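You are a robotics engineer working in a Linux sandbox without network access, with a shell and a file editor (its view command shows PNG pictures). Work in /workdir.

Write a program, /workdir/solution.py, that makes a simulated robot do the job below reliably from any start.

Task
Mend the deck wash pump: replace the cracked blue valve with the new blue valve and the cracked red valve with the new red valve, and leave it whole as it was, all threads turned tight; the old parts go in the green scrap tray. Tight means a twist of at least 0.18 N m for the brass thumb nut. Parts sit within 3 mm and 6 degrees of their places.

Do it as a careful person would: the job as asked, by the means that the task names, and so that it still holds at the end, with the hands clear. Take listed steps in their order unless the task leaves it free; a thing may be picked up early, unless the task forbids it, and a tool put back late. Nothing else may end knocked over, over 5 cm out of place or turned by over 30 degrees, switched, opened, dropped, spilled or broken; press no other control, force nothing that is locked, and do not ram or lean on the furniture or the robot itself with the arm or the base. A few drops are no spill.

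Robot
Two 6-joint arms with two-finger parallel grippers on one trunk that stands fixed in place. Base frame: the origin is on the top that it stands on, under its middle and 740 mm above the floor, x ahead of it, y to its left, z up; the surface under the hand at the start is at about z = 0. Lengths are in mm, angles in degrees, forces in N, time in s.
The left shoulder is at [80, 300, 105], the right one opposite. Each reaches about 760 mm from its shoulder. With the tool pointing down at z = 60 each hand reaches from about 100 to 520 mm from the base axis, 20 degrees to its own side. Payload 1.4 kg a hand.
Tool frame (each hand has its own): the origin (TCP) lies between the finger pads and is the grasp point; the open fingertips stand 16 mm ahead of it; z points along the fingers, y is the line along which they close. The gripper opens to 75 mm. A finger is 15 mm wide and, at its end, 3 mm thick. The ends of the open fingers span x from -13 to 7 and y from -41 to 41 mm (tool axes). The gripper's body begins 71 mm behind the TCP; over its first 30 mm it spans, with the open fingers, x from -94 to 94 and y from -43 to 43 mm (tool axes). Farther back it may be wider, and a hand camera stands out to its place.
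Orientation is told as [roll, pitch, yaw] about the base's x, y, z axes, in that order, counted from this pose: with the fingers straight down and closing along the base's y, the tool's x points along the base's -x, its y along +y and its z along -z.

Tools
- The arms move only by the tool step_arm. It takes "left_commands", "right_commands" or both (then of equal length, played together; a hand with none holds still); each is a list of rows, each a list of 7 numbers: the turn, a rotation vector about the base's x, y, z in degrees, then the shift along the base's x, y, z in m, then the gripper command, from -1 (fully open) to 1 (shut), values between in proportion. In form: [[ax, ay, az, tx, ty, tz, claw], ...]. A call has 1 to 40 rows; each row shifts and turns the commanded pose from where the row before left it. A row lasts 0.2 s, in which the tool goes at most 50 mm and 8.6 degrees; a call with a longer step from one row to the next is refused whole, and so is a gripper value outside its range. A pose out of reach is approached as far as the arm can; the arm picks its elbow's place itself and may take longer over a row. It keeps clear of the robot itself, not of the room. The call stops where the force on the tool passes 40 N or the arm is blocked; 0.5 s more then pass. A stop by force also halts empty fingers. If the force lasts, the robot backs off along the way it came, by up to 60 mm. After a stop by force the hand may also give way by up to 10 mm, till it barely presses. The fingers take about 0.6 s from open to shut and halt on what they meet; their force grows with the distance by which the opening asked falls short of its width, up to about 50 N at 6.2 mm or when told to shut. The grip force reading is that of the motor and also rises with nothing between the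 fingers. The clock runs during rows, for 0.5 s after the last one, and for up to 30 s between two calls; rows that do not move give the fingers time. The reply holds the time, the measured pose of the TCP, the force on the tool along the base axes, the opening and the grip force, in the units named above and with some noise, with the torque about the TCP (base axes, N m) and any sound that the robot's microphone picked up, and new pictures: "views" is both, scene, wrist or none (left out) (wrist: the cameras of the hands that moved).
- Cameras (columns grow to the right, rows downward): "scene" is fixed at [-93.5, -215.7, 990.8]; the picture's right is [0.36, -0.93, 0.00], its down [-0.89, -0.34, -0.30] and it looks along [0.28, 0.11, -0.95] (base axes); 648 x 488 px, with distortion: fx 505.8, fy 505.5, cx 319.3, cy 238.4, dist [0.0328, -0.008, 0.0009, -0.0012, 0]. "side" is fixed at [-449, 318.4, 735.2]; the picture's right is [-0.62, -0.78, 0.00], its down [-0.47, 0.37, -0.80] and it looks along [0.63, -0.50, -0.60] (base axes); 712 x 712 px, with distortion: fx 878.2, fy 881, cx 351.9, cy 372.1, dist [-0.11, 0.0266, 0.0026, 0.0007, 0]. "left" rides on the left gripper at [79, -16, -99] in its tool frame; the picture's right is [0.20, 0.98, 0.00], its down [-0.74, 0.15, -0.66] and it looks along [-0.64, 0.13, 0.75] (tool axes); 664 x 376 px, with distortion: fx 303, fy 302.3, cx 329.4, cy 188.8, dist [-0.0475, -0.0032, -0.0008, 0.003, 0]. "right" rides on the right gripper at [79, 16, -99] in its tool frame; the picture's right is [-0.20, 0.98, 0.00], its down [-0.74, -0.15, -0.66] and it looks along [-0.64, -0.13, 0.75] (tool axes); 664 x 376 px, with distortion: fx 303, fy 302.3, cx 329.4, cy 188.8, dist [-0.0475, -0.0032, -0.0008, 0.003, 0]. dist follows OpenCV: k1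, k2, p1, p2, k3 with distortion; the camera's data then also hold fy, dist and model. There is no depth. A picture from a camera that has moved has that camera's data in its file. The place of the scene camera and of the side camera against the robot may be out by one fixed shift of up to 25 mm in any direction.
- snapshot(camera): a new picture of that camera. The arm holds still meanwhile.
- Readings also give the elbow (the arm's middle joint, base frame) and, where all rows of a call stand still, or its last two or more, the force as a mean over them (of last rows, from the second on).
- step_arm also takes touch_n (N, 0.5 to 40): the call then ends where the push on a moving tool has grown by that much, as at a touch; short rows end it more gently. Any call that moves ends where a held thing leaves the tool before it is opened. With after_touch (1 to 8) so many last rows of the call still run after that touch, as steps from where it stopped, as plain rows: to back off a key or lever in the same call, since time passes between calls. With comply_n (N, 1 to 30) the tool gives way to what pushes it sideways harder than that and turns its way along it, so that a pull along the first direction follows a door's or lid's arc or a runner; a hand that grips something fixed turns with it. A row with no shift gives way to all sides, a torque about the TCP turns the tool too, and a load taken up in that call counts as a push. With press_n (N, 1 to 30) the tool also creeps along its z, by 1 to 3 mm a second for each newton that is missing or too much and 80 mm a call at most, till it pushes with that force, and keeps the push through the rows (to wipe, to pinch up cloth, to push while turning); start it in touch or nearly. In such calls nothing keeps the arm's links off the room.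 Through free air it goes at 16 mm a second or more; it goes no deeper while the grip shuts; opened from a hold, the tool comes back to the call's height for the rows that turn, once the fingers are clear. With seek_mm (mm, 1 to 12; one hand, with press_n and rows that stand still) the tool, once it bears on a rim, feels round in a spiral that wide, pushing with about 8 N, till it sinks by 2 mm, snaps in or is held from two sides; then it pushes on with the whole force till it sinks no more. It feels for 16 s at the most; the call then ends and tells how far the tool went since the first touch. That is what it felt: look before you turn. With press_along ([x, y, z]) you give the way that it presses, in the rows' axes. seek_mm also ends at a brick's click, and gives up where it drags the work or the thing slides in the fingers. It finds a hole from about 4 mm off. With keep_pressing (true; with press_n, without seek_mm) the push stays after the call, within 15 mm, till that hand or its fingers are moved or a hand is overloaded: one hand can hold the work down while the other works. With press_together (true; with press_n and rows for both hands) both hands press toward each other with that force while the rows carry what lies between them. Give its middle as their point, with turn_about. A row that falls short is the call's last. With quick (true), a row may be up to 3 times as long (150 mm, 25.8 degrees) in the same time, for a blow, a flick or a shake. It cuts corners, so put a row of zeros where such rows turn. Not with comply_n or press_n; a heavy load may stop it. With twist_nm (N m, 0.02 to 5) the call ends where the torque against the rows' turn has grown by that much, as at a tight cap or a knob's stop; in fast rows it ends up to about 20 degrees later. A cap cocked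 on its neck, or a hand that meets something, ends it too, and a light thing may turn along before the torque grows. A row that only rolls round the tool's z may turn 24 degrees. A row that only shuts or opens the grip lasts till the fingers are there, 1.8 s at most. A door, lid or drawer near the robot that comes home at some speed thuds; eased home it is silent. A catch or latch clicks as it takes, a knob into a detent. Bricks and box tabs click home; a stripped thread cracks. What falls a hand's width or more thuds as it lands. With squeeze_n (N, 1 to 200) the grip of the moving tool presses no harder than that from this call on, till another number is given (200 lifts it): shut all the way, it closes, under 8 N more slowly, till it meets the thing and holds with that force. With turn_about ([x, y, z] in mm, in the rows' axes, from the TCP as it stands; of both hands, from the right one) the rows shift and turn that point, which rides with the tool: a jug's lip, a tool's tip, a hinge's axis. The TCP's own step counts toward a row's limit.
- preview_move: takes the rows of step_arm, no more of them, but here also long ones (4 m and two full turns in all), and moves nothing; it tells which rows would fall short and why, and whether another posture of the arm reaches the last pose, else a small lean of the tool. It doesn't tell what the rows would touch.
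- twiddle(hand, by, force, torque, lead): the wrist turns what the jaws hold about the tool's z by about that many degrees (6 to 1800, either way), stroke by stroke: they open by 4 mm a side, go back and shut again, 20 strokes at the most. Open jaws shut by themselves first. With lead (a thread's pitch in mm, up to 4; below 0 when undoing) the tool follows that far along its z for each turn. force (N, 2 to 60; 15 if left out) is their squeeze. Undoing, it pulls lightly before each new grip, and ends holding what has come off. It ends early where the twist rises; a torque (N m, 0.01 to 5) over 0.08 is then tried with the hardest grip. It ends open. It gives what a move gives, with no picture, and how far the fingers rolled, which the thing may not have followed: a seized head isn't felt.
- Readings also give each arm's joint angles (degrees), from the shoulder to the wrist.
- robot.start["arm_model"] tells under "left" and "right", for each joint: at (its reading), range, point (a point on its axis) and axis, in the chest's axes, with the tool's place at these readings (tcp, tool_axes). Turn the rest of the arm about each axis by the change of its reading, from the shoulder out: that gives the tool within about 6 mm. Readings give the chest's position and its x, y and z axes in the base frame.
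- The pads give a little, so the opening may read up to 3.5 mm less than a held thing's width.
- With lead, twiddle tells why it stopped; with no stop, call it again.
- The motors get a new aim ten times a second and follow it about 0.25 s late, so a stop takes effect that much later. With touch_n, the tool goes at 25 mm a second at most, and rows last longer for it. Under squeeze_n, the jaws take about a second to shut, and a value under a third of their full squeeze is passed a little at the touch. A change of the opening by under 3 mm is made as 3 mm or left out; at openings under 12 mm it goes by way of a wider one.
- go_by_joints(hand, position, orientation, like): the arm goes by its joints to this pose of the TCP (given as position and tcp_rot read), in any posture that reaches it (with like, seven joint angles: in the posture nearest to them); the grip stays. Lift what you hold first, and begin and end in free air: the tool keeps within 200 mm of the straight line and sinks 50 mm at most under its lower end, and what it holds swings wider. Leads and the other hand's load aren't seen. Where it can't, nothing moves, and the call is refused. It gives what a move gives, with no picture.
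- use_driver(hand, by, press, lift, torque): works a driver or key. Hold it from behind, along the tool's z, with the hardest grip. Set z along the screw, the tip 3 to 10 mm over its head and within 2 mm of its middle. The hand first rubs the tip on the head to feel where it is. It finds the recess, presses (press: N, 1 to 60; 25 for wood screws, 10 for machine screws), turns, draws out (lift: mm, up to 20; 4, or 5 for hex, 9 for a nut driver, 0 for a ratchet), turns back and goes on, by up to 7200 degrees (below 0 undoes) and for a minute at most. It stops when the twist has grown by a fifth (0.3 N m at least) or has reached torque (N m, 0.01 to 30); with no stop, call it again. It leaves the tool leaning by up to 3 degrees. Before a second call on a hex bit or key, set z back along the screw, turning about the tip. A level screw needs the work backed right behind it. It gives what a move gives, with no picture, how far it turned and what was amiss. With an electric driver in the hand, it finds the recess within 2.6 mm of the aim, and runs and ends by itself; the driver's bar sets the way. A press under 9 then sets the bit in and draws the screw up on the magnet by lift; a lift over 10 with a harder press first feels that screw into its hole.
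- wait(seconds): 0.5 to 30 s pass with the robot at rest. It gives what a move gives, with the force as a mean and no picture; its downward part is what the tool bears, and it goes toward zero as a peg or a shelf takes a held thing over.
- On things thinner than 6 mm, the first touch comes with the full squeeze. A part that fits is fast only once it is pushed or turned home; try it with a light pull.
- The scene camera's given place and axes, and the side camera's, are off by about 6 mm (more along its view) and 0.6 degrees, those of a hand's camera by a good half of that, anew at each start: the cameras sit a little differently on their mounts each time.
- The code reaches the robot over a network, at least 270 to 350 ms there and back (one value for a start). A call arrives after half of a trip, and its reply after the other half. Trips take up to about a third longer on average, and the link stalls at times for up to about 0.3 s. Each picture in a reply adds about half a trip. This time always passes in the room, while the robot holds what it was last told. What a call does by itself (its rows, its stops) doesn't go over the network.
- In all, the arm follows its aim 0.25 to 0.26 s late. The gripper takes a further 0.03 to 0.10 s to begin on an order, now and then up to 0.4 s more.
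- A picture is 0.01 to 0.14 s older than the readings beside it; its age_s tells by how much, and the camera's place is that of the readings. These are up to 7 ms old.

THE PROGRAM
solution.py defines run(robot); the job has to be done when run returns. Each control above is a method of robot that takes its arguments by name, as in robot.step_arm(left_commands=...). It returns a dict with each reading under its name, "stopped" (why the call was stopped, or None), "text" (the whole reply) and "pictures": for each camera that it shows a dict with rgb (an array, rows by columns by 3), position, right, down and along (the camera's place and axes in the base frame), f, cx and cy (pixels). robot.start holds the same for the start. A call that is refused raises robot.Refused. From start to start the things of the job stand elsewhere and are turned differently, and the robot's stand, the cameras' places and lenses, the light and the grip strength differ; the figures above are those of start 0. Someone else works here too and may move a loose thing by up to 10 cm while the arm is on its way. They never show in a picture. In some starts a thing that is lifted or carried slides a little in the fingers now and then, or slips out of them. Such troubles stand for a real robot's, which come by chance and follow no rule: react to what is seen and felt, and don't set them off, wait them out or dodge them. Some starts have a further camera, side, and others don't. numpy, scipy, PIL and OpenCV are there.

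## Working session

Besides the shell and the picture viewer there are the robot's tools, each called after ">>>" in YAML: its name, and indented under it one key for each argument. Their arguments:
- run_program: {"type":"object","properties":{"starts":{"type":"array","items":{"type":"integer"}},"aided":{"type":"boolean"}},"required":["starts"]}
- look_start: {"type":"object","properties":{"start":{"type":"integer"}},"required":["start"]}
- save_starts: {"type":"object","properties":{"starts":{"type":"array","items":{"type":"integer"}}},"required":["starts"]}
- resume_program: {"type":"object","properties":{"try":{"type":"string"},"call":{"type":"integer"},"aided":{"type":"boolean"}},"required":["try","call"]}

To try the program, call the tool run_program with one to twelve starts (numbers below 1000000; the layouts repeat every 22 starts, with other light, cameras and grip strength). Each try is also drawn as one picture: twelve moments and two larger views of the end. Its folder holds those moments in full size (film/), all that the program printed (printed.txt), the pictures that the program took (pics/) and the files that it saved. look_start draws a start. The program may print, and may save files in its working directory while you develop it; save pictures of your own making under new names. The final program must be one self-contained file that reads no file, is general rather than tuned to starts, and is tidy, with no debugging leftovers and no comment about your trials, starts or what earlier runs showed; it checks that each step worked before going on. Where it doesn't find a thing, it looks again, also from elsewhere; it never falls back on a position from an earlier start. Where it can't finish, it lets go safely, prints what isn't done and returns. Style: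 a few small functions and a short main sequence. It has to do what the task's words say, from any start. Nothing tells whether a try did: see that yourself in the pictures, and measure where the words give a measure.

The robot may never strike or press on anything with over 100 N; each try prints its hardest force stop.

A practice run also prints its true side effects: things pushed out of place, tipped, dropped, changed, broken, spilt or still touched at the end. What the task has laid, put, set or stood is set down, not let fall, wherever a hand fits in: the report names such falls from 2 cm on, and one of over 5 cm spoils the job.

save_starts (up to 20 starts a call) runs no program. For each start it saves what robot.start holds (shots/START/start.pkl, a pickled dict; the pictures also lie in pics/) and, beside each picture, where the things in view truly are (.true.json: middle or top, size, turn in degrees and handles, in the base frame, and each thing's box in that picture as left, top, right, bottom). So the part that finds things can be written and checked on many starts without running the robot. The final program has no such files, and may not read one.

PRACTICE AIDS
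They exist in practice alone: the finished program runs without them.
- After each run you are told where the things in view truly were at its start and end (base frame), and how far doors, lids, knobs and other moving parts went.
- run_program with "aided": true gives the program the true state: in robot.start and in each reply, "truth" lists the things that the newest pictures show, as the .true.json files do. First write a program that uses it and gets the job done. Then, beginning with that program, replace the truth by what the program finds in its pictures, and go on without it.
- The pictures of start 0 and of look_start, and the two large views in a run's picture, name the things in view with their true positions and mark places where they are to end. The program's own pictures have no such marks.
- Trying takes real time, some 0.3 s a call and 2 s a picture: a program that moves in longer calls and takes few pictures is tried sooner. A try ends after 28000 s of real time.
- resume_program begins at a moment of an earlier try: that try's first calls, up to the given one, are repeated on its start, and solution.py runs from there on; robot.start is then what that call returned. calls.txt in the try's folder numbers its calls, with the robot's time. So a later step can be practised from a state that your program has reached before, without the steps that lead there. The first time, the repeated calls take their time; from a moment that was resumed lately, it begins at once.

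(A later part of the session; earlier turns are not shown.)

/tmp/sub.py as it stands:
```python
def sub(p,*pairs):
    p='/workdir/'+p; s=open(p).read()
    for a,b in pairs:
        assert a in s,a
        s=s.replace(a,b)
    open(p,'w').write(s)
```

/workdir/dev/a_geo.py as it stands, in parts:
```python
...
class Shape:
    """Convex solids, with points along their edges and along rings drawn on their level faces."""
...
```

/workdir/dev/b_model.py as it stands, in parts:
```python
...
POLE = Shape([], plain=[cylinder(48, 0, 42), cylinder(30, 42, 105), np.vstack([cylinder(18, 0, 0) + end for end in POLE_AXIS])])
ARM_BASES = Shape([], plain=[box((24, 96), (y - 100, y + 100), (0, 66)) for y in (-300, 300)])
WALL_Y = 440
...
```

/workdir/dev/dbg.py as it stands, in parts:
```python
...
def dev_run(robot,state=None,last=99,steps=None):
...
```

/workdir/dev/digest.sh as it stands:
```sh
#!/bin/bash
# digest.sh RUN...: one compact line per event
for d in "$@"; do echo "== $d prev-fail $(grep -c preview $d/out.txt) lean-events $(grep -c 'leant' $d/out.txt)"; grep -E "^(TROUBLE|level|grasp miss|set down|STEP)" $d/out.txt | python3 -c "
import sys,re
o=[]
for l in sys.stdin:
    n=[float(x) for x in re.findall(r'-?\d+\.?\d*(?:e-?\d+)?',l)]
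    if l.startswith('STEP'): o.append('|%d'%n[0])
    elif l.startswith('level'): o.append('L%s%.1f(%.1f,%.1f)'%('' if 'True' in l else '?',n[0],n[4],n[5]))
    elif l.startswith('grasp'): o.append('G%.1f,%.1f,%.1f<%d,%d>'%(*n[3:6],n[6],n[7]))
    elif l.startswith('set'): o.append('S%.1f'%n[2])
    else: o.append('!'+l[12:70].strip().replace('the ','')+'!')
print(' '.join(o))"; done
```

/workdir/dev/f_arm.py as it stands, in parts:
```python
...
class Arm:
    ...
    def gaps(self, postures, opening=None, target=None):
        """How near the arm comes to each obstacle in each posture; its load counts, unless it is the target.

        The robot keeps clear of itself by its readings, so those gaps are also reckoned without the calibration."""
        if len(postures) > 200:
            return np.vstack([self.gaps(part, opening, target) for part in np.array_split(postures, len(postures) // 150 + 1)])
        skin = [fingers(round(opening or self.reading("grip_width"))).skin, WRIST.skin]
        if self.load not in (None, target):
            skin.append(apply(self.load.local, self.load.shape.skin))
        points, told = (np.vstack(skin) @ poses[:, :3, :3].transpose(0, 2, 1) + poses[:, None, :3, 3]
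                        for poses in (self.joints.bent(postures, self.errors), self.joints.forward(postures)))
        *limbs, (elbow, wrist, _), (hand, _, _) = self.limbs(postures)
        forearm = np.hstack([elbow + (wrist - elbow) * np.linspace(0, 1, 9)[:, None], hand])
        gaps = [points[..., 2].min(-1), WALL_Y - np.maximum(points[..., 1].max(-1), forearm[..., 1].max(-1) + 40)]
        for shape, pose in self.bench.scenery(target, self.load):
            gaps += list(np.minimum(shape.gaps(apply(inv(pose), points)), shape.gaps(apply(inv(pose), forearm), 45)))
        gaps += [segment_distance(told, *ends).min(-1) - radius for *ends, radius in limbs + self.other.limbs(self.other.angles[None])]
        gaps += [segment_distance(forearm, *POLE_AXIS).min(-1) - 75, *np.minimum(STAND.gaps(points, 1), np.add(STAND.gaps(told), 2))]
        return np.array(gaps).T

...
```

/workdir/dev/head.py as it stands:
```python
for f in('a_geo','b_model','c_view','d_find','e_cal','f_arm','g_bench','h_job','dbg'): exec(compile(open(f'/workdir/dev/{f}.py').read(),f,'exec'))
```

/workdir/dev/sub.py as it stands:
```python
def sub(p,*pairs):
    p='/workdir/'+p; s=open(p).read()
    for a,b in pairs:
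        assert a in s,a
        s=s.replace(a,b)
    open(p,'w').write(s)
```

```bash
cd /workdir; python - <<'E'
import sys; sys.path.insert(0,'dev')
from sub import sub
sub('dev/b_model.py',('ARM_BASES = Shape([], plain=[box((24, 96), (y - 100, y + 100), (0, 66)) for y in (-300, 300)])','STAND = Shape([], plain=POLE.corners + [box((24, 96), (y - 100, y + 100), (0, 66)) for y in (-300, 300)])'))
sub('dev/f_arm.py',('np.minimum(STAND.gaps(points, 1), np.add(STAND.gaps(told), 2))','np.minimum(STAND.gaps(points, 4), STAND.gaps(told))'))
E
(python dev/t_one.py 15 19 11 8 & python dev/t_one.py 13 21 3 12; wait) 2>&1 | cut -c1-200
```

```text
15 new blue valve [ 117. -250.] feasible 20 2s cost 6+11 lean [-12.   8.] lift 30 gaps {-13: 8, -2: 8} route 3
15 new red valve [  27. -167.] feasible 106 3s cost 0+7 lean [-0. -0.] lift 105 gaps {-2: 4} route 3
19 new blue valve [ -61. -136.] feasible 243 3s cost 0+3 lean [-0. -0.] lift 105 gaps {} route 3
19 new red valve [  46. -176.] feasible 27 3s cost 3+10 lean [-12.  -8.] lift 48 gaps {-2: 0} route 3
11 new blue valve [ 49. -79.] feasible 50 4s cost 5+5 lean [-24.  -0.] lift 135 gaps {} route 3
11 new red valve [  87. -175.] feasible 29 3s cost 2+9 lean [-12.  -0.] lift 75 gaps {-2: 5} route 3
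8 new blue valve [ 61. -87.] feasible 112 3s cost 2+5 lean [-12.  -0.] lift 135 gaps {} route 3
8 new red valve [  99. -190.] feasible 2 3s cost 5+16 lean [-12.   8.] lift 75 gaps {-24: 9, -2: 2} route 3
13 new blue valve [  49. -168.] feasible 52 3s cost 2+7 lean [-12.  -0.] lift 75 gaps {-2: 4} route 3
13 new red valve [ 40. -70.] feasible 48 4s cost 5+6 lean [-24.  -0.] lift 135 gaps {-5: 9} route 3
21 new blue valve [  13. -188.] feasible 33 3s cost 0+8 lean [-0. -0.] lift 75 gaps {-2: 2} route 3
21 new red valve [ 120. -224.] feasible 45 2s cost 1+10 lean [-12.  -0.] lift 75 gaps {} route 3
3 new blue valve [  30. -169.] feasible 80 3s cost 1+7 lean [-12.  -0.] lift 75 gaps {-2: 4} route 3
3 new red valve [ 125. -158.] feasible 159 3s cost 0+5 lean [-0. -0.] lift 105 gaps {} route 3
12 new blue valve [  -1. -150.] feasible 214 3s cost 0+4 lean [-0. -0.] lift 105 gaps {} route 3
12 new red valve [  75. -167.] feasible 51 3s cost 2+8 lean [-0. -0.] lift 105 gaps {-2: 4} route 3
```

```bash
cd /workdir; python - <<'E'
import sys; sys.path.insert(0,'dev')
from sub import sub
sub('dev/f_arm.py',('*np.minimum(STAND.gaps(points, 4), STAND.gaps(told))','*STAND.gaps(points, -3), *STAND.gaps(told, -3)'))
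E
cat > solution.py <<'E'
exec(open('/workdir/dev/head.py').read())
def run(robot):
    dev_run(robot)
E
(python dev/t_one.py 15 19 8 & timeout 300 python dev/t_smoke.py 8 15; wait) 2>&1 | cut -c1-200 | tail -30
```

```text
15 new blue valve [ 117. -250.] feasible 21 2s cost 6+10 lean [-12.   8.] lift 30 gaps {-18: 8} route 3
15 new red valve [  27. -167.] feasible 182 3s cost 0+6 lean [-0. -0.] lift 105 gaps {} route 3
19 new blue valve [ -61. -136.] feasible 252 3s cost 0+3 lean [-0. -0.] lift 105 gaps {} route 3
19 new red valve [  46. -176.] feasible 77 3s cost 3+8 lean [-12.  -8.] lift 48 gaps {-7: 7, -2: 10} route 3
8 new blue valve [ 61. -87.] feasible 133 3s cost 2+6 lean [-12.  -0.] lift 135 gaps {} route 3
8 new red valve [  99. -190.] feasible 36 3s cost 2+16 lean [-0. -0.] lift 75 gaps {-7: 2, -2: 2} route 3
8 [ 300.07 -330.04] [269.99 299.96] [240.09 140.01] 685.9 32s
15 [299.97 -99.97] [289.97 270.05] [299.97 149.98] 675.8 26s
```

>>> run_program:
  starts: [8,15,19,55,57,65,46,50]
  aided: true

```text
start 8: the program ran to its end; ended at 1027 s after 527 calls; force stops 0; side effects: none; picture: runs/023_start8/film.png
truly, at the start (base frame, mm): deck wash pump middle [186.0, -39.0, 65.0], turned -67.0 degrees; new blue valve middle [61.0, -87.0, 13.0], turned -63.0 degrees; new red valve middle [99.0, -190.0, 13.0], turned -87.0 degrees; black pump head middle [189.0, -38.0, 120.0], turned -67.0 degrees; brass thumb nut middle [166.0, 16.0, 130.0], turned -67.0 degrees; brass thumb nut middle [212.0, -91.0, 130.0], turned -67.0 degrees; green scrap tray top [250.0, -219.0, 4.0], turned 102.0 degrees; green scrap tray middle [250.0, -219.0, 13.0], turned -78.0 degrees; brown plug middle [342.0, -523.0, 7.0], turned 0.0 degrees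; purple plug middle [256.0, -523.0, 7.0], turned 0.0 degrees; orange plug middle [299.0, -547.0, 7.0], turned 0.0 degrees; pump leaflet middle [452.0, 35.0, 133.0], turned -88.0 degrees; grey plug middle [213.0, -547.0, 7.0], turned 0.0 degrees
truly, at the end (base frame, mm): deck wash pump middle [186.0, -38.0, 65.0], turned -68.0 degrees; new blue valve middle [180.0, -16.0, 102.0], turned -72.0 degrees; new red valve middle [197.0, -59.0, 102.0], turned -5.0 degrees; black pump head middle [189.0, -37.0, 120.0], turned -68.0 degrees; brass thumb nut middle [167.0, 17.0, 130.0], turned -112.0 degrees; brass thumb nut middle [210.0, -91.0, 130.0], turned -68.0 degrees; cracked blue valve middle [244.0, -196.0, 17.0], turned -149.0 degrees; cracked red valve middle [253.0, -243.0, 17.0], turned -164.0 degrees; green scrap tray top [250.0, -219.0, 4.0], turned 102.0 degrees; green scrap tray middle [250.0, -219.0, 13.0], turned -78.0 degrees; purple plug middle [256.0, -523.0, 7.0], turned 0.0 degrees; grey plug middle [213.0, -547.0, 7.0], turned 0.0 degrees; brown plug middle [342.0, -523.0, 7.0], turned 0.0 degrees; orange plug middle [299.0, -547.0, 7.0], turned 0.0 degrees; pump leaflet middle [452.0, 35.0, 133.0], turned -88.0 degrees
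done

start 15: the program ran to its end; ended at 1076 s after 556 calls; force stops 0; side effects: none; picture: runs/023_start15/film.png
truly, at the start (base frame, mm): deck wash pump middle [153.0, -18.0, 65.0], turned -88.0 degrees; new blue valve middle [117.0, -250.0, 13.0], turned -93.0 degrees; new red valve middle [27.0, -167.0, 13.0], turned -63.0 degrees; black pump head middle [155.0, -18.0, 120.0], turned -88.0 degrees; brass thumb nut middle [154.0, 40.0, 130.0], turned -88.0 degrees; brass thumb nut middle [157.0, -76.0, 130.0], turned -88.0 degrees; green scrap tray top [221.0, -180.0, 4.0], turned 124.0 degrees; green scrap tray middle [221.0, -180.0, 13.0], turned -56.0 degrees; brown plug middle [342.0, -523.0, 7.0], turned 0.0 degrees; orange plug middle [299.0, -547.0, 7.0], turned 0.0 degrees; pump leaflet middle [494.0, -12.0, 133.0], turned -107.0 degrees
truly, at the end (base frame, mm): deck wash pump middle [152.0, -18.0, 65.0], turned -89.0 degrees; new blue valve middle [153.0, 5.0, 102.0], turned -89.0 degrees; new red valve middle [154.0, -40.0, 102.0], turned -36.0 degrees; black pump head middle [154.0, -18.0, 120.0], turned -89.0 degrees; brass thumb nut middle [153.0, 40.0, 130.0], turned -158.0 degrees; brass thumb nut middle [155.0, -76.0, 130.0], turned -121.0 degrees; cracked blue valve middle [206.0, -164.0, 17.0], turned -136.0 degrees; cracked red valve middle [236.0, -199.0, 17.0], turned -151.0 degrees; green scrap tray top [221.0, -180.0, 4.0], turned 124.0 degrees; green scrap tray middle [221.0, -180.0, 13.0], turned -56.0 degrees; purple plug middle [256.0, -523.0, 7.0], turned 0.0 degrees; grey plug middle [213.0, -547.0, 7.0], turned 0.0 degrees; brown plug middle [342.0, -523.0, 7.0], turned 0.0 degrees;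 orange plug middle [299.0, -547.0, 7.0], turned 0.0 degrees; pump leaflet middle [494.0, -12.0, 133.0], turned -107.0 degrees
done

start 19: the program ran to its end; ended at 1159 s after 577 calls; force stops 0; side effects: none; picture: runs/023_start19/film.png
truly, at the start (base frame, mm): deck wash pump middle [151.0, -48.0, 65.0], turned -73.0 degrees; new blue valve middle [-61.0, -136.0, 13.0], turned -109.0 degrees; new red valve middle [46.0, -176.0, 13.0], turned -67.0 degrees; black pump head middle [154.0, -47.0, 120.0], turned -73.0 degrees; brass thumb nut middle [137.0, 8.0, 130.0], turned -73.0 degrees; brass thumb nut middle [171.0, -103.0, 130.0], turned -73.0 degrees; green scrap tray top [181.0, -258.0, 4.0], turned 74.0 degrees; green scrap tray middle [181.0, -258.0, 13.0], turned -106.0 degrees; brown plug middle [292.0, -523.0, 7.0], turned 0.0 degrees; pump leaflet middle [408.0, 0.0, 133.0], turned -93.0 degrees; orange plug middle [249.0, -547.0, 7.0], turned 0.0 degrees; purple plug middle [206.0, -523.0, 7.0], turned 0.0 degrees; grey plug middle [163.0, -547.0, 7.0], turned 0.0 degrees
truly, at the end (base frame, mm): deck wash pump middle [151.0, -48.0, 65.0], turned -74.0 degrees; new blue valve middle [146.0, -25.0, 102.0], turned -140.0 degrees; new red valve middle [159.0, -70.0, 102.0], turned -117.0 degrees; black pump head middle [153.0, -47.0, 120.0], turned -74.0 degrees; brass thumb nut middle [137.0, 8.0, 130.0], turned 48.0 degrees; brass thumb nut middle [170.0, -103.0, 130.0], turned -88.0 degrees; cracked blue valve middle [188.0, -236.0, 17.0], turned -104.0 degrees; cracked red valve middle [176.0, -280.0, 17.0], turned 90.0 degrees; green scrap tray top [181.0, -258.0, 4.0], turned 74.0 degrees; green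 scrap tray middle [181.0, -258.0, 13.0], turned -106.0 degrees; purple plug middle [206.0, -523.0, 7.0], turned 0.0 degrees; brown plug middle [292.0, -523.0, 7.0], turned 0.0 degrees; orange plug middle [249.0, -547.0, 7.0], turned 0.0 degrees; grey plug middle [163.0, -547.0, 7.0], turned 0.0 degrees; pump leaflet middle [408.0, 0.0, 133.0], turned -93.0 degrees
done

start 55: the program ran to its end; ended at 1003 s after 1010 calls; force stops 0; side effects: none; picture: runs/023_start55/film.png
truly, at the start (base frame, mm): deck wash pump middle [156.0, -46.0, 65.0], turned -103.0 degrees; new blue valve middle [49.0, -79.0, 13.0], turned -100.0 degrees; new red valve middle [87.0, -175.0, 13.0], turned -128.0 degrees; black pump head middle [158.0, -47.0, 120.0], turned -103.0 degrees; brass thumb nut middle [171.0, 10.0, 130.0], turned -103.0 degrees; brass thumb nut middle [146.0, -103.0, 130.0], turned -103.0 degrees; green scrap tray top [221.0, -246.0, 4.0], turned 77.0 degrees; green scrap tray middle [221.0, -246.0, 13.0], turned -103.0 degrees; brown plug middle [342.0, -523.0, 7.0], turned 0.0 degrees; purple plug middle [256.0, -523.0, 7.0], turned 0.0 degrees; orange plug middle [299.0, -547.0, 7.0], turned 0.0 degrees; pump leaflet middle [503.0, 7.0, 133.0], turned -98.0 degrees; grey plug middle [213.0, -547.0, 7.0], turned 0.0 degrees
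truly, at the end (base frame, mm): deck wash pump middle [155.0, -47.0, 65.0], turned -103.0 degrees; new blue valve middle [163.0, -25.0, 103.0], turned 6.0 degrees; new red valve middle [87.0, -175.0, 13.0], turned -128.0 degrees; black pump head middle [272.0, 188.0, 20.0], turned -44.0 degrees; brass thumb nut middle [281.0, 48.0, 8.0], turned 154.0 degrees; brass thumb nut middle [332.0, -260.0, 8.0], turned 53.0 degrees; cracked blue valve middle [217.0, -267.0, 17.0], turned -105.0 degrees; cracked red valve middle [224.0, -228.0, 17.0], turned -120.0 degrees; green scrap tray top [221.0, -246.0, 4.0], turned 77.0 degrees; green scrap tray middle [221.0, -246.0, 13.0], turned -103.0 degrees; purple plug middle [256.0, -523.0, 7.0], turned 0.0 degrees; grey plug middle [213.0, -547.0, 7.0], turned 0.0 degrees; brown plug middle [342.0, -523.0, 7.0], turned 0.0 degrees; orange plug middle [299.0, -547.0, 7.0], turned 0.0 degrees; pump leaflet middle [503.0, 7.0, 133.0], turned -98.0 degrees
FAILED step 8 ch
  File "h_job", line 62, in pick
  File "f_arm", line 260, in approach
<run_path>.OutOfReach: the right hand finds no way in for the new red valve

start 57: the program ran to its end; ended at 766 s after 473 calls; force stops 0; side effects: none; picture: runs/023_start57/film.png
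truly, at the start (base frame, mm): deck wash pump middle [163.0, -40.0, 65.0], turned -110.0 degrees; new blue valve middle [49.0, -168.0, 13.0], turned -68.0 degrees; new red valve middle [40.0, -70.0, 13.0], turned -122.0 degrees; black pump head middle [165.0, -41.0, 120.0], turned -110.0 degrees; brass thumb nut middle [186.0, 13.0, 130.0], turned -110.0 degrees; brass thumb nut middle [145.0, -95.0, 130.0], turned -110.0 degrees; green scrap tray top [217.0, -242.0, 4.0], turned 84.0 degrees; green scrap tray middle [217.0, -242.0, 13.0], turned -96.0 degrees; brown plug middle [342.0, -523.0, 7.0], turned 0.0 degrees; purple plug middle [256.0, -523.0, 7.0], turned 0.0 degrees; orange plug middle [299.0, -547.0, 7.0], turned 0.0 degrees; grey plug middle [213.0, -547.0, 7.0], turned 0.0 degrees; pump leaflet middle [449.0, -40.0, 133.0], turned -97.0 degrees
truly, at the end (base frame, mm): deck wash pump middle [163.0, -40.0, 65.0], turned -110.0 degrees; new blue valve middle [174.0, -19.0, 103.0], turned 147.0 degrees; new red valve middle [48.0, -33.0, 13.0], turned -145.0 degrees; black pump head middle [240.0, 141.0, 20.0], turned -44.0 degrees; brass thumb nut middle [302.0, 259.0, 8.0], turned 164.0 degrees; brass thumb nut middle [273.0, -121.0, 8.0], turned 114.0 degrees; cracked blue valve middle [216.0, -261.0, 17.0], turned -104.0 degrees; cracked red valve middle [221.0, -224.0, 17.0], turned -105.0 degrees; green scrap tray top [217.0, -242.0, 4.0], turned 84.0 degrees; green scrap tray middle [217.0, -242.0, 13.0], turned -96.0 degrees; purple plug middle [256.0, -523.0, 7.0], turned 0.0 degrees; grey plug middle [213.0, -547.0, 7.0], turned 0.0 degrees; brown plug middle [342.0, -523.0, 7.0], turned 0.0 degrees; orange plug middle [299.0, -547.0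, 7.0], turned 0.0 degrees; pump leaflet middle [449.0, -40.0, 133.0], turned -97.0 degrees
FAILED step 8 tch
  File "h_job", line 62, in pick
  File "f_arm", line 260, in approach
<run_path>.OutOfReach: the left hand finds no way in for the new red valve

start 65: the program ran to its end; ended at 943 s after 464 calls; force stops 0; side effects: none; picture: runs/023_start65/film.png
truly, at the start (base frame, mm): deck wash pump middle [150.0, -24.0, 65.0], turned -98.0 degrees; new blue valve middle [13.0, -188.0, 13.0], turned -76.0 degrees; new red valve middle [120.0, -224.0, 13.0], turned -57.0 degrees; black pump head middle [152.0, -24.0, 120.0], turned -98.0 degrees; brass thumb nut middle [161.0, 33.0, 130.0], turned -98.0 degrees; brass thumb nut middle [144.0, -82.0, 130.0], turned -98.0 degrees; green scrap tray top [209.0, -256.0, 4.0], turned 79.0 degrees; green scrap tray middle [209.0, -256.0, 13.0], turned -101.0 degrees; pump leaflet middle [456.0, 35.0, 133.0], turned -100.0 degrees; brown plug middle [292.0, -523.0, 7.0], turned 0.0 degrees; orange plug middle [249.0, -547.0, 7.0], turned 0.0 degrees; purple plug middle [206.0, -523.0, 7.0], turned 0.0 degrees; grey plug middle [163.0, -547.0, 7.0], turned 0.0 degrees
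truly, at the end (base frame, mm): deck wash pump middle [151.0, -24.0, 65.0], turned -100.0 degrees; new blue valve middle [157.0, -2.0, 102.0], turned -164.0 degrees; new red valve middle [149.0, -47.0, 102.0], turned -96.0 degrees; black pump head middle [153.0, -23.0, 120.0], turned -100.0 degrees; brass thumb nut middle [163.0, 33.0, 130.0], turned 164.0 degrees; brass thumb nut middle [143.0, -81.0, 130.0], turned -115.0 degrees; cracked blue valve middle [205.0, -278.0, 17.0], turned -104.0 degrees; cracked red valve middle [214.0, -236.0, 17.0], turned -105.0 degrees; green scrap tray top [209.0, -256.0, 4.0], turned 79.0 degrees; green scrap tray middle [209.0, -256.0, 13.0], turned -101.0 degrees; purple plug middle [206.0, -523.0, 7.0], turned 0.0 degrees; brown plug middle [292.0, -523.0, 7.0], turned 0.0 degrees; orange plug middle [249.0, -547.0, 7.0], turned 0.0 degrees; grey plug middle [163.0, -547.0, 7.0], turned 0.0 degrees; pump leaflet middle [456.0, 35.0, 133.0], turned -100.0 degrees
done

start 46: the program ran to its end; ended at 1150 s after 683 calls; force stops 0; side effects: none; picture: runs/023_start46/film.png
truly, at the start (base frame, mm): deck wash pump middle [165.0, -8.0, 65.0], turned -108.0 degrees; new blue valve middle [6.0, -152.0, 13.0], turned -59.0 degrees; new red valve middle [94.0, -155.0, 13.0], turned -72.0 degrees; black pump head middle [168.0, -9.0, 120.0], turned -108.0 degrees; brass thumb nut middle [185.0, 46.0, 130.0], turned -108.0 degrees; brass thumb nut middle [150.0, -64.0, 130.0], turned -108.0 degrees; green scrap tray top [181.0, -183.0, 4.0], turned 90.0 degrees; green scrap tray middle [181.0, -183.0, 13.0], turned -90.0 degrees; pump leaflet middle [402.0, -96.0, 133.0], turned -78.0 degrees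; brown plug middle [292.0, -523.0, 7.0], turned 0.0 degrees; purple plug middle [206.0, -523.0, 7.0], turned 0.0 degrees; orange plug middle [249.0, -547.0, 7.0], turned 0.0 degrees; grey plug middle [163.0, -547.0, 7.0], turned 0.0 degrees
truly, at the end (base frame, mm): deck wash pump middle [166.0, -8.0, 65.0], turned -108.0 degrees; new blue valve middle [175.0, 13.0, 102.0], turned -48.0 degrees; new red valve middle [161.0, -31.0, 102.0], turned 16.0 degrees; black pump head middle [167.0, -9.0, 120.0], turned -108.0 degrees; brass thumb nut middle [186.0, 46.0, 130.0], turned 169.0 degrees; brass thumb nut middle [150.0, -64.0, 130.0], turned 100.0 degrees; cracked blue valve middle [182.0, -159.0, 17.0], turned -165.0 degrees; cracked red valve middle [182.0, -203.0, 17.0], turned -90.0 degrees; green scrap tray top [181.0, -183.0, 4.0], turned 90.0 degrees; green scrap tray middle [181.0, -183.0, 13.0], turned -90.0 degrees; pump leaflet middle [402.0, -96.0, 133.0], turned -78.0 degrees; purple plug middle [206.0, -523.0, 7.0], turned 0.0 degrees; brown plug middle [292.0, -523.0, 7.0], turned 0.0 degrees; orange plug middle [249.0, -547.0, 7.0], turned 0.0 degrees; grey plug middle [163.0, -547.0, 7.0], turned 0.0 degrees
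done

start 50: the program ran to its end; ended at 1275 s after 648 calls; force stops 0; side effects: none; picture: runs/023_start50/film.png
truly, at the start (base frame, mm): deck wash pump middle [166.0, -16.0, 65.0], turned -96.0 degrees; new blue valve middle [-92.0, -104.0, 13.0], turned -97.0 degrees; new red valve middle [76.0, -133.0, 13.0], turned -97.0 degrees; black pump head middle [168.0, -17.0, 120.0], turned -96.0 degrees; brass thumb nut middle [174.0, 41.0, 130.0], turned -96.0 degrees; brass thumb nut middle [162.0, -74.0, 130.0], turned -96.0 degrees; green scrap tray top [166.0, -237.0, 4.0], turned 91.0 degrees; green scrap tray middle [166.0, -237.0, 13.0], turned -89.0 degrees; brown plug middle [292.0, -523.0, 7.0], turned 0.0 degrees; pump leaflet middle [405.0, -58.0, 133.0], turned -81.0 degrees; purple plug middle [206.0, -523.0, 7.0], turned 0.0 degrees; orange plug middle [249.0, -547.0, 7.0], turned 0.0 degrees; grey plug middle [163.0, -547.0, 7.0], turned 0.0 degrees
truly, at the end (base frame, mm): deck wash pump middle [167.0, -16.0, 65.0], turned -97.0 degrees; new blue valve middle [172.0, 7.0, 102.0], turned -164.0 degrees; black pump head middle [169.0, -16.0, 120.0], turned -96.0 degrees; brass thumb nut middle [176.0, 41.0, 130.0], turned -158.0 degrees; brass thumb nut middle [305.0, -320.0, 8.0], turned -23.0 degrees; cracked blue valve middle [163.0, -212.0, 17.0], turned -90.0 degrees; cracked red valve middle [165.0, -256.0, 17.0], turned 105.0 degrees; green scrap tray top [166.0, -237.0, 4.0], turned 91.0 degrees; green scrap tray middle [166.0, -237.0, 13.0], turned -89.0 degrees; purple plug middle [206.0, -523.0, 7.0], turned 0.0 degrees; brown plug middle [292.0, -523.0, 7.0], turned 0.0 degrees; orange plug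 middle [249.0, -547.0, 7.0], turned 0.0 degrees; grey plug middle [163.0, -547.0, 7.0], turned 0.0 degrees; pump leaflet middle [405.0, -58.0, 133.0], turned -81.0 degrees
FAILED step 11 ob", line 168, in fetch
  File "h_job", line 66, in pick
  File "g_bench", line 264, in look_at
<run_path>.Trouble: the thumb nut is not where it was
```

```bash
cd /workdir; bash dev/digest.sh runs/023_* | cut -c1-1500; grep -h "^KEEP 1[23]" runs/023_*/out.txt | head -20
```

```text
== runs/023_start15 prev-fail 9 lean-events 0
|0 |1 |2 S-1.8 |3 S-4.1 |4 L?1.2(-0.6,-1.6) G-0.9,0.1,0.3<12,0> S-2.3 |5 L?0.9(0.6,1.1) G-0.1,-0.8,-0.1<12,0> S0.4 |6 !new blue valve is not where it was! !right hand is held up on its way! L3.0(1.1,1.3) G-0.8,-0.2,-0.6<-12,8> !new blue valve does not go into its place! L?2.8(-1.5,-0.1) G0.6,0.1,0.5<12,0> |7 L?1.1(1.3,-1.1) G0.6,-0.3,0.7<12,0> S0.7 |8 L3.4(0.8,0.5) G-1.1,-0.0,-0.4<0,0> |9 L?2.2(0.1,0.1) G0.3,-0.2,0.3<12,0> |10 L-0.0(0.8,-0.5) G0.1,0.3,-0.2<0,0> |11 L-0.6(0.2,-0.3) G-0.2,-0.3,-0.0<0,0> |12
== runs/023_start19 prev-fail 2 lean-events 0
|0 |1 |2 S-1.6 |3 S-2.5 |4 L?1.3(0.8,0.3) G0.3,-0.3,0.1<12,0> S-2.5 |5 L?2.5(-0.4,0.1) G0.6,0.4,0.9<12,0> !scrap tray is not where it was! S3.4 |6 L6.2(0.2,-0.3) G-0.7,-0.8,-0.8<12,0> |7 L?2.7(-0.3,0.2) G-0.2,0.2,0.2<12,0> S3.9 |8 !ped in row 3 (right hand): force on tool changed b! !ped in row 2 (right hand): force on tool changed b! !ped in row 5 (right hand): force on tool changed b! !ped in row 4 (right hand): force on tool changed b! !ped in row 10 (right hand): force on tool changed! L5.1(0.2,0.5) G-1.3,-0.4,-0.1<0,0> |9 L?1.8(0.3,-0.8) G0.8,-0.1,0.0<12,0> |10 L0.1(0.7,-0.1) G-0.0,-0.1,-1.1<0,0> |11 L1.0(-0.1,-0.0) G-1.0,0.1,0.1<0,0> |12
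== runs/023_start46 prev-fail 183 lean-events 0
|0 |1 |2 S-3.2 |3 S-2.8 |4 L?1.4(0.6,0.5) G-0.1,-0.1,0.3<12,0> S-1.2 |5 L?1.6(0.7,0.7) G-0.1,0.6,0.8<12,0> S2.5 |6 L4.9(0.5,0.1) G-0.6,0.3,-0.7<12,0> |7 L?2.8(-0.9,0.1) G0.2,-0.7,0.6<12,0> S0.5 |8 !new red valve is not where it was! !new red valve is too near robot for this grasp! !right hand finds no way in for new red valve! !new red valve is not where it was! L4.8(0.8,0.6) G0.1,-0.2,0.0<-12,8> |9 L?2.3(-0.4,-0.2) G-0.1,0.2,0.1<12,0> |10 L-0.5(0.4,-0.7) G-0.5,0.6,-0.3<0,0> |11 L-0.4(-0.3,0.2) G-0.4,-0.4,-0.1<0,0> |12
== runs/023_start50 prev-fail 0 lean-events 0
|0 |1 |2 !thumb nut has left fingers! !thumb nut is not where it was! !thumb nut is not where it was! !thumb nut is not where it was! !thumb nut is not where it was! !thumb nut is not where it was! !thumb nut is not where it was! !thumb nut is not where it was! !thumb nut is not where it was! L0.2(1.0,0.3) G-0.6,-0.7,-0.4<24,0> S-0.3 |3 S-2.9 |4 L?1.6(0.1,-0.5) G-0.3,-0.4,-0.1<12,0> S-0.8 |5 L?1.6(0.8,0.4) G0.7,-0.1,-0.1<12,0> S2.2 |6 L6.0(-0.9,0.5) G-1.8,0.0,-0.7<12,0> |7 L?1.1(1.0,-0.2) G-0.2,0.4,0.4<12,0> S0.3 |8 L3.4(0.2,-0.5) G-0.1,0.4,0.2<12,0> |9 L?2.1(-0.1,0.1) G-0.1,0.2,-0.5<12,0> |10 L-0.6(-0.1,0.4) G-1.0,0.6,-0.6<0,0> |11 !thumb nut is not where it was! !thumb nut is not where it was! !thumb nut is not where it was! !thumb nut is not where it was! !thumb nut is not where it was! !thumb nut is not where it was! !thumb nut is not where it was! !thumb nut is not where it was! !thumb nut is not where it was! !thumb nut is not where it was!
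== runs/023_start55 prev-fail 736 lean-events 0
|0 |1 |2 S-4.4 |3 S-5.5 |4 L?1.2(0.8,-0.2) G-0.3,-0.8,-0.8<12,0> S-2.2 |5 L?1.2(0.5,0.6) G-0.7,0.6,0.8<12,0> S0.5 |6 L7.6(3.7,0.6) G-1.4,0.7,0.8<-24,0> |7 L?1.9(1.1,-0.5) G-0.3,-0.4,0.2<12,0> S-1.5 |8 !new red valve is too near robot for this grasp! !right hand finds no way in for new red valve! !left hand finds no way in for new red valve! !right hand finds no way in for new red valve! !left hand finds no way in for new red valve! !right hand finds no way in for new red valve! !left hand finds no way in for new red valve! !right hand finds no way in for new red valve! !left hand finds no way in for new red valve! !right hand finds no way in for new red valve!
== runs/023_start57 prev-fail 125 lean-events 0
|0 |1 |2 S-3.6 |3 S-2.1 |4 L?2.1(-0.3,-0.7) G0.6,0.8,0.1<24,0> S-2.3 |5 L?1.5(0.5,0.4) G0.1,-0.8,0.3<12,0> !scrap tray is not where it was! S2.0 |6 L7.0(3.6,1.0) G-0.9,0.9,-0.4<-24,-7> !new blue valve does not go into its place! L2.4(0.9,-0.2) G0.4,-0.5,0.3<12,0> |7 L?1.1(0.5,0.3) G-0.2,0.1,0.1<12,0> S-0.4 |8 !new red valve is too near robot for this grasp! L6.3(-2.0,0.1) G0.4,-1.1,-0.8<35,7> !fingers missed new red valve! !right hand finds no way in for new red valve! !left hand finds no way in for new red valve! !right hand finds no way in for new red valve! !left hand finds no way in for new red valve! !right hand finds no way in for new red valve! !left hand finds no way in for new red valve! !right hand finds no way in for new red valve! !left hand finds no way in for new red valve!
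== runs/023_start65 prev-fail 0 lean-events 0
|0 |1 |2 S-3.6 |3 S-3.2 |4 L?2.4(0.3,-0.2) G-0.2,0.4,-0.6<12,0> S-3.6 |5 L?1.4(0.2,1.1) G-1.1,-1.2,0.1<12,0> S0.3 |6 L6.3(0.8,0.3) G0.7,0.2,-1.4<0,0> |7 L?2.4(-0.6,-0.5) G0.8,0.0,0.5<12,0> S0.3 |8 L2.7(-0.2,0.4) G-1.2,0.0,-1.0<-12,8> |9 L?3.0(0.4,-0.3) G0.4,0.6,0.7<12,0> |10 L0.4(0.4,-0.4) G0.5,-0.2,-0.7<0,0> |11 L-2.4(0.3,-0.0) G-0.2,-0.1,-1.4<0,0> |12
== runs/023_start8 prev-fail 10 lean-events 0
|0 |1 |2 S-2.3 |3 S-4.1 |4 L?3.1(0.3,0.8) G0.2,0.6,0.6<12,0> S-3.0 |5 L?1.7(-0.2,0.0) G0.1,0.3,0.1<12,0> S-0.1 |6 L5.8(-0.8,0.4) G-0.9,-0.0,-1.1<24,0> !ped in row 3 (right hand): it sank and bears again, or is! !ped in row 3 (right hand): it sank and bears again, or is! !ped in row 3 (right hand): it sank and bears again, or is! !ped in row 3 (right hand): it sank and bears again, or is! |7 L?1.6(-0.3,-0.0) G-0.0,-0.6,0.5<12,0> S-0.1 |8 L5.1(-0.7,1.1) G-0.3,-0.7,-0.1<0,8> |9 L?2.2(-0.6,-0.6) G0.3,0.7,0.5<12,0> |10 L-1.2(0.2,0.2) G-0.6,-0.8,-1.0<0,0> |11 L-0.7(0.1,-0.2) G-0.6,-0.1,-0.8<0,0> |12
KEEP 12 at call 539 t 1048.7 real 1566 cpu 93
KEEP 13 at call 554 t 1069.2 real 1596 cpu 100
KEEP 12 at call 560 t 1130.5 real 1651 cpu 100
KEEP 13 at call 575 t 1152.4 real 1681 cpu 107
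KEEP 12 at call 666 t 1119.6 real 1568 cpu 120
KEEP 13 at call 681 t 1142.8 real 1602 cpu 129
KEEP 12 at call 447 t 914.0 real 1319 cpu 65
KEEP 13 at call 462 t 936.4 real 1350 cpu 71
KEEP 12 at call 510 t 1000.6 real 1460 cpu 73
KEEP 13 at call 525 t 1020.5 real 1486 cpu 80
```

```bash
cd /workdir; f=runs/023_start50/out.txt; n=$(grep -n "left the fingers" $f | head -1 | cut -d: -f1); sed -n "$((n-5)),$((n+22))p" $f | cut -c1-190; echo ...; n=$(grep -n "STEP 11" $f | cut -d: -f1); sed -n "$((n)),$((n+22))p" $f | grep -v "#... step" | cut -c1-190
```

```text
  #72 step r 3  t175.5 p[159.7, -70.1, 155.7] F[-0.1, -0.5, -1.7] Mz 0.0 w26.5 
  #73 step r 3  t176.9 p[159.2, -70.3, 172.0] F[-0.3, -0.7, -0.9] Mz 0.05 w26.5 
[d024 #74] thumb nut 0.45 26 col 0.85 t0 d [ 0.01  0.04 -0.13] true [162.0, -74.0, 157.0] y-106 t0 err [-1.8  3.7  0.8]
  #76 step r 29  t183.4 p[275.6, -232.6, 162.7] F[-1.3, -0.4, -1.2] Mz 0.01 w14.8 heard: thud | stopped in row 19 (right hand): the held thing left the tool; the commanded pose is now the me
  #77 wait r 0 {'seconds': 1} t185.2 p[275.6, -232.4, 163.0] F[0.2, 0.2, -0.1] Mz -0.02 w0.0 
TROUBLE the thumb nut has left the fingers
  #78 step r 1  t186.7 p[275.6, -232.4, 163.0] F[0.0, 1.0, 0.2] Mz 0.03 w41.9 
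  #79 step r 3  t188.1 p[275.2, -232.5, 181.2] F[-1.1, 0.1, -1.5] Mz 0.02 w41.9 
  #80 step r 1  t189.3 p[275.3, -232.5, 181.2] F[0.3, -0.7, 0.4] Mz -0.02 w74.8 
  #83 step r 19  t195.4 p[223.6, -156.0, 206.4] F[0.2, 0.4, 0.3] Mz 0.0 w74.8 
[d025 #84] bare
[d026 #84] thumb nut 0.00 0 col 0.00 t0 d [0. 0. 0.] true [174.0, 41.0, 130.0] y-96 t0 err [ -13.4 -111.5    5.3]
[d027 #84] thumb nut 0.56 18 col 0.83 t0 d [-1.24  1.45 -0.  ] true [323.0, -248.0, 8.0] y-8 t180 err [-1.2  4.  -0.4]
[d028 #84] thumb nut 0.53 17 col 0.83 t45 d [ 7.4  -4.34 -0.  ] true [323.0, -248.0, 8.0] y-8 t180 err [-0.9  2.8  2.7]
[d029 #84] thumb nut 0.29 12 col 0.89 t90 d [-3.25 10.2  -0.  ] true [323.0, -248.0, 8.0] y-8 t180 err [-5.1  7.7  5.5]
[d030 #84] thumb nut 0.59 28 col 0.85 t180 d [ 1.49 -1.45  0.  ] true [323.0, -248.0, 8.0] y-8 t180 err [ 1.6  1.1 -0.3]
  #86 step r 11  t202.4 p[316.2, -243.1, 154.9] F[0.9, 0.2, 1.0] Mz -0.01 w45.8 
  #87 step r 6  t204.4 p[318.4, -245.5, 98.9] F[-1.0, 0.3, 0.5] Mz -0.06 w45.8 
  #88 step r 2  t205.7 p[318.6, -245.0, 98.0] F[0.4, 0.0, 0.4] Mz 0.05 w45.8 
[d031 #89] thumb nut 0.00 0 col 0.00 t0 d [0. 0. 0.] true [174.0, 41.0, 130.0] y-96 t0 err [ -13.4 -111.5    5.3]
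[d032 #89] thumb nut 0.16 5 col 0.32 t0 d [-8.97 -0.16 -0.  ] true [323.0, -248.0, 8.0] y-8 t180 err [-0.1 -3.9 -0.4]
[d033 #89] thumb nut 0.20 6 col 0.48 t45 d [-4.85 -3.13 -0.  ] true [323.0, -248.0, 8.0] y-8 t180 err [ 2.8 -3.6  2.7]
[d034 #89] thumb nut 0.17 6 col 0.30 t90 d [ 5.41  7.42 -0.  ] true [323.0, -248.0, 8.0] y-8 t180 err [-0.7  6.   5.5]
[d035 #89] thumb nut 0.44 11 col 0.69 t180 d [-10.13   3.86  -0.  ] true [323.0, -248.0, 8.0] y-8 t180 err [-1.3  0.1 -0.4]
[d036 #89] thumb nut 0.00 0 col 0.00 t0 d [0. 0. 0.] true [174.0, 41.0, 130.0] y-96 t0 err [ -13.4 -111.5    5.3]
[d037 #89] thumb nut 0.16 5 col 0.32 t0 d [-8.97 -0.16 -0.  ] true [323.0, -248.0, 8.0] y-8 t180 err [-0.1 -3.9 -0.4]
[d038 #89] thumb nut 0.20 6 col 0.48 t45 d [-4.85 -3.13 -0.  ] true [323.0, -248.0, 8.0] y-8 t180 err [ 2.8 -3.6  2.7]
[d039 #89] thumb nut 0.17 6 col 0.30 t90 d [ 5.41  7.42 -0.  ] true [323.0, -248.0, 8.0] y-8 t180 err [-0.7  6.   5.5]
...
STEP 11 fasten thumb nut
[d245 #536] thumb nut 0.00 0 col 0.00 t0 d [0. 0. 0.] true [176.0, 41.0, 130.0] y-158 t0 err [ -15.2 -112.7    5.3]
[d246 #536] thumb nut 0.00 0 col 0.00 t0 d [0. 0. 0.] true [176.0, 41.0, 130.0] y-158 t0 err [ -15.2 -112.7    5.3]
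TROUBLE the thumb nut is not where it was
[d247 #543] bare
[d248 #543] thumb nut 0.00 0 col 0.00 t0 d [0. 0. 0.] true [176.0, 41.0, 130.0] y-158 t0 err [ -15.2 -112.7    5.3]
[d249 #543] thumb nut 0.50 21 col 0.88 t0 d [ 0.04  0.98 -0.  ] true [305.0, -320.0, 8.0] y-23 t180 err [-0.2 -1.7 -0.4]
[d250 #543] thumb nut 0.47 20 col 0.90 t45 d [12.02 -2.75 -0.  ] true [305.0, -320.0, 8.0] y-23 t180 err [ 2.3 -2.   2.7]
[d251 #543] thumb nut 0.31 13 col 0.81 t90 d [ 3.31 -7.    0.  ] true [305.0, -320.0, 8.0] y-23 t180 err [-1.  -3.   5.5]
[d252 #543] thumb nut 0.51 31 col 0.89 t180 d [-0.45 -0.58 -0.  ] true [305.0, -320.0, 8.0] y-23 t180 err [-0.6 -3.3 -0.4]
[d253 #543] thumb nut 0.20 5 col 0.19 t0 d [ 5.44 11.45 -0.  ] true [305.0, -320.0, 8.0] y-23 t180 err [ -54.2 -228.2   -0.4]
[d254 #543] thumb nut 0.36 9 col 0.22 t45 d [18.52 10.89 -0.  ] true [305.0, -320.0, 8.0] y-23 t180 err [ -51.7 -227.1    2.7]
[d255 #543] thumb nut 0.22 6 col 0.23 t90 d [ 3.1  13.95 -0.  ] true [305.0, -320.0, 8.0] y-23 t180 err [ -56.6 -225.8    5.5]
[d256 #543] thumb nut 0.19 6 col 0.19 t180 d [ 3.9   5.24 -0.  ] true [305.0, -320.0, 8.0] y-23 t180 err [ -55.8 -234.4   -0.4]
```

```bash
cd /workdir; cat dev/mont.py dev/crop.py | cut -c1-200; python dev/mont.py runs/023_start50/dbg/d035.jpg runs/023_start50/dbg/d245.jpg runs/023_start50/dbg/d030.jpg runs/023_start50/dbg/d252.jpg
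```

```text
import sys
from PIL import Image, ImageDraw
def mont(out,files,cols=2,scale=1.0):
    ims=[Image.open(f).convert('RGB') for f in files]
    ims=[i.resize((int(i.width*scale),int(i.height*scale)),Image.LANCZOS) for i in ims]
    w=max(i.width for i in ims);h=max(i.height for i in ims)
    W=Image.new('RGB',(w*cols,h*((len(ims)+cols-1)//cols)))
    for k,i in enumerate(ims):
        ImageDraw.Draw(i).text((3,3),files[k].split('/')[-1],fill=(0,255,0))
        W.paste(i,((k%cols)*w,(k//cols)*h))
    W.save(out)
if __name__=='__main__':
    mont('/workdir/view/m.png',sys.argv[3:],int(sys.argv[1]),float(sys.argv[2]))
import sys,cv2,numpy as np
# crop.py cols size zoom file... : crops round the green overlay
cols,size,zoom=int(sys.argv[1]),int(sys.argv[2]),float(sys.argv[3]); out=[]
for f in sys.argv[4:]:
    im=cv2.imread(f); g=(im[...,1].astype(int)-np.maximum(im[...,0],im[...,2])>90); v,u=np.nonzero(g)
    c=(np.median(u),np.median(v)) if len(u) else (im.shape[1]/2,im.shape[0]/2)
    t=cv2.resize(cv2.getRectSubPix(im,(size,size),c),None,fx=zoom,fy=zoom,interpolation=cv2.INTER_CUBIC); cv2.putText(t,f.split('/')[1][4:]+' '+f[-8:-4],(2,12),0,.45,(0,255,255)); out.append(t)
out+=[out[0]*0]*(-len(out)%cols); cv2.imwrite('/workdir/view/m.png',np.vstack([np.hstack(out[i:i+cols]) for i in range(0,len(out),cols)]))Traceback (most recent call last):
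  File "/workdir/dev/mont.py", line 13, in <module>
    mont('/workdir/view/m.png',sys.argv[3:],int(sys.argv[1]),float(sys.argv[2]))
                                            ~~~^^^^^^^^^^^^^
ValueError: invalid literal for int() with base 10: 'runs/023_start50/dbg/d035.jpg'
```

View /workdir/view/m.png

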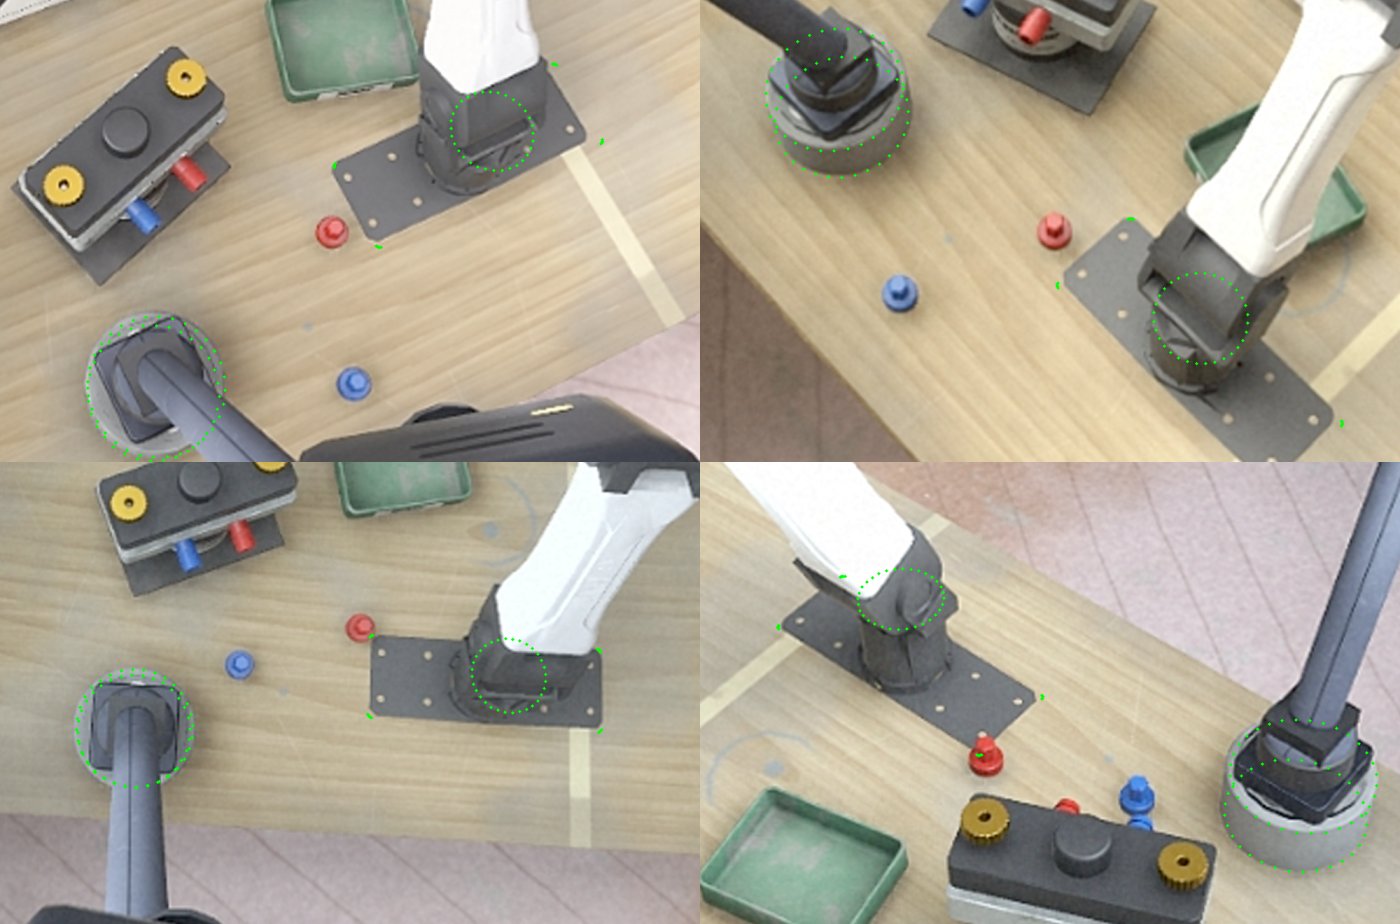

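```bash
cd /workdir; python dev/mont.py 2 0.4 runs/023_start50/dbg/d035.jpg runs/023_start50/dbg/d245.jpg runs/023_start50/dbg/d030.jpg runs/023_start50/dbg/d252.jpg
```

```text
(no output)
```

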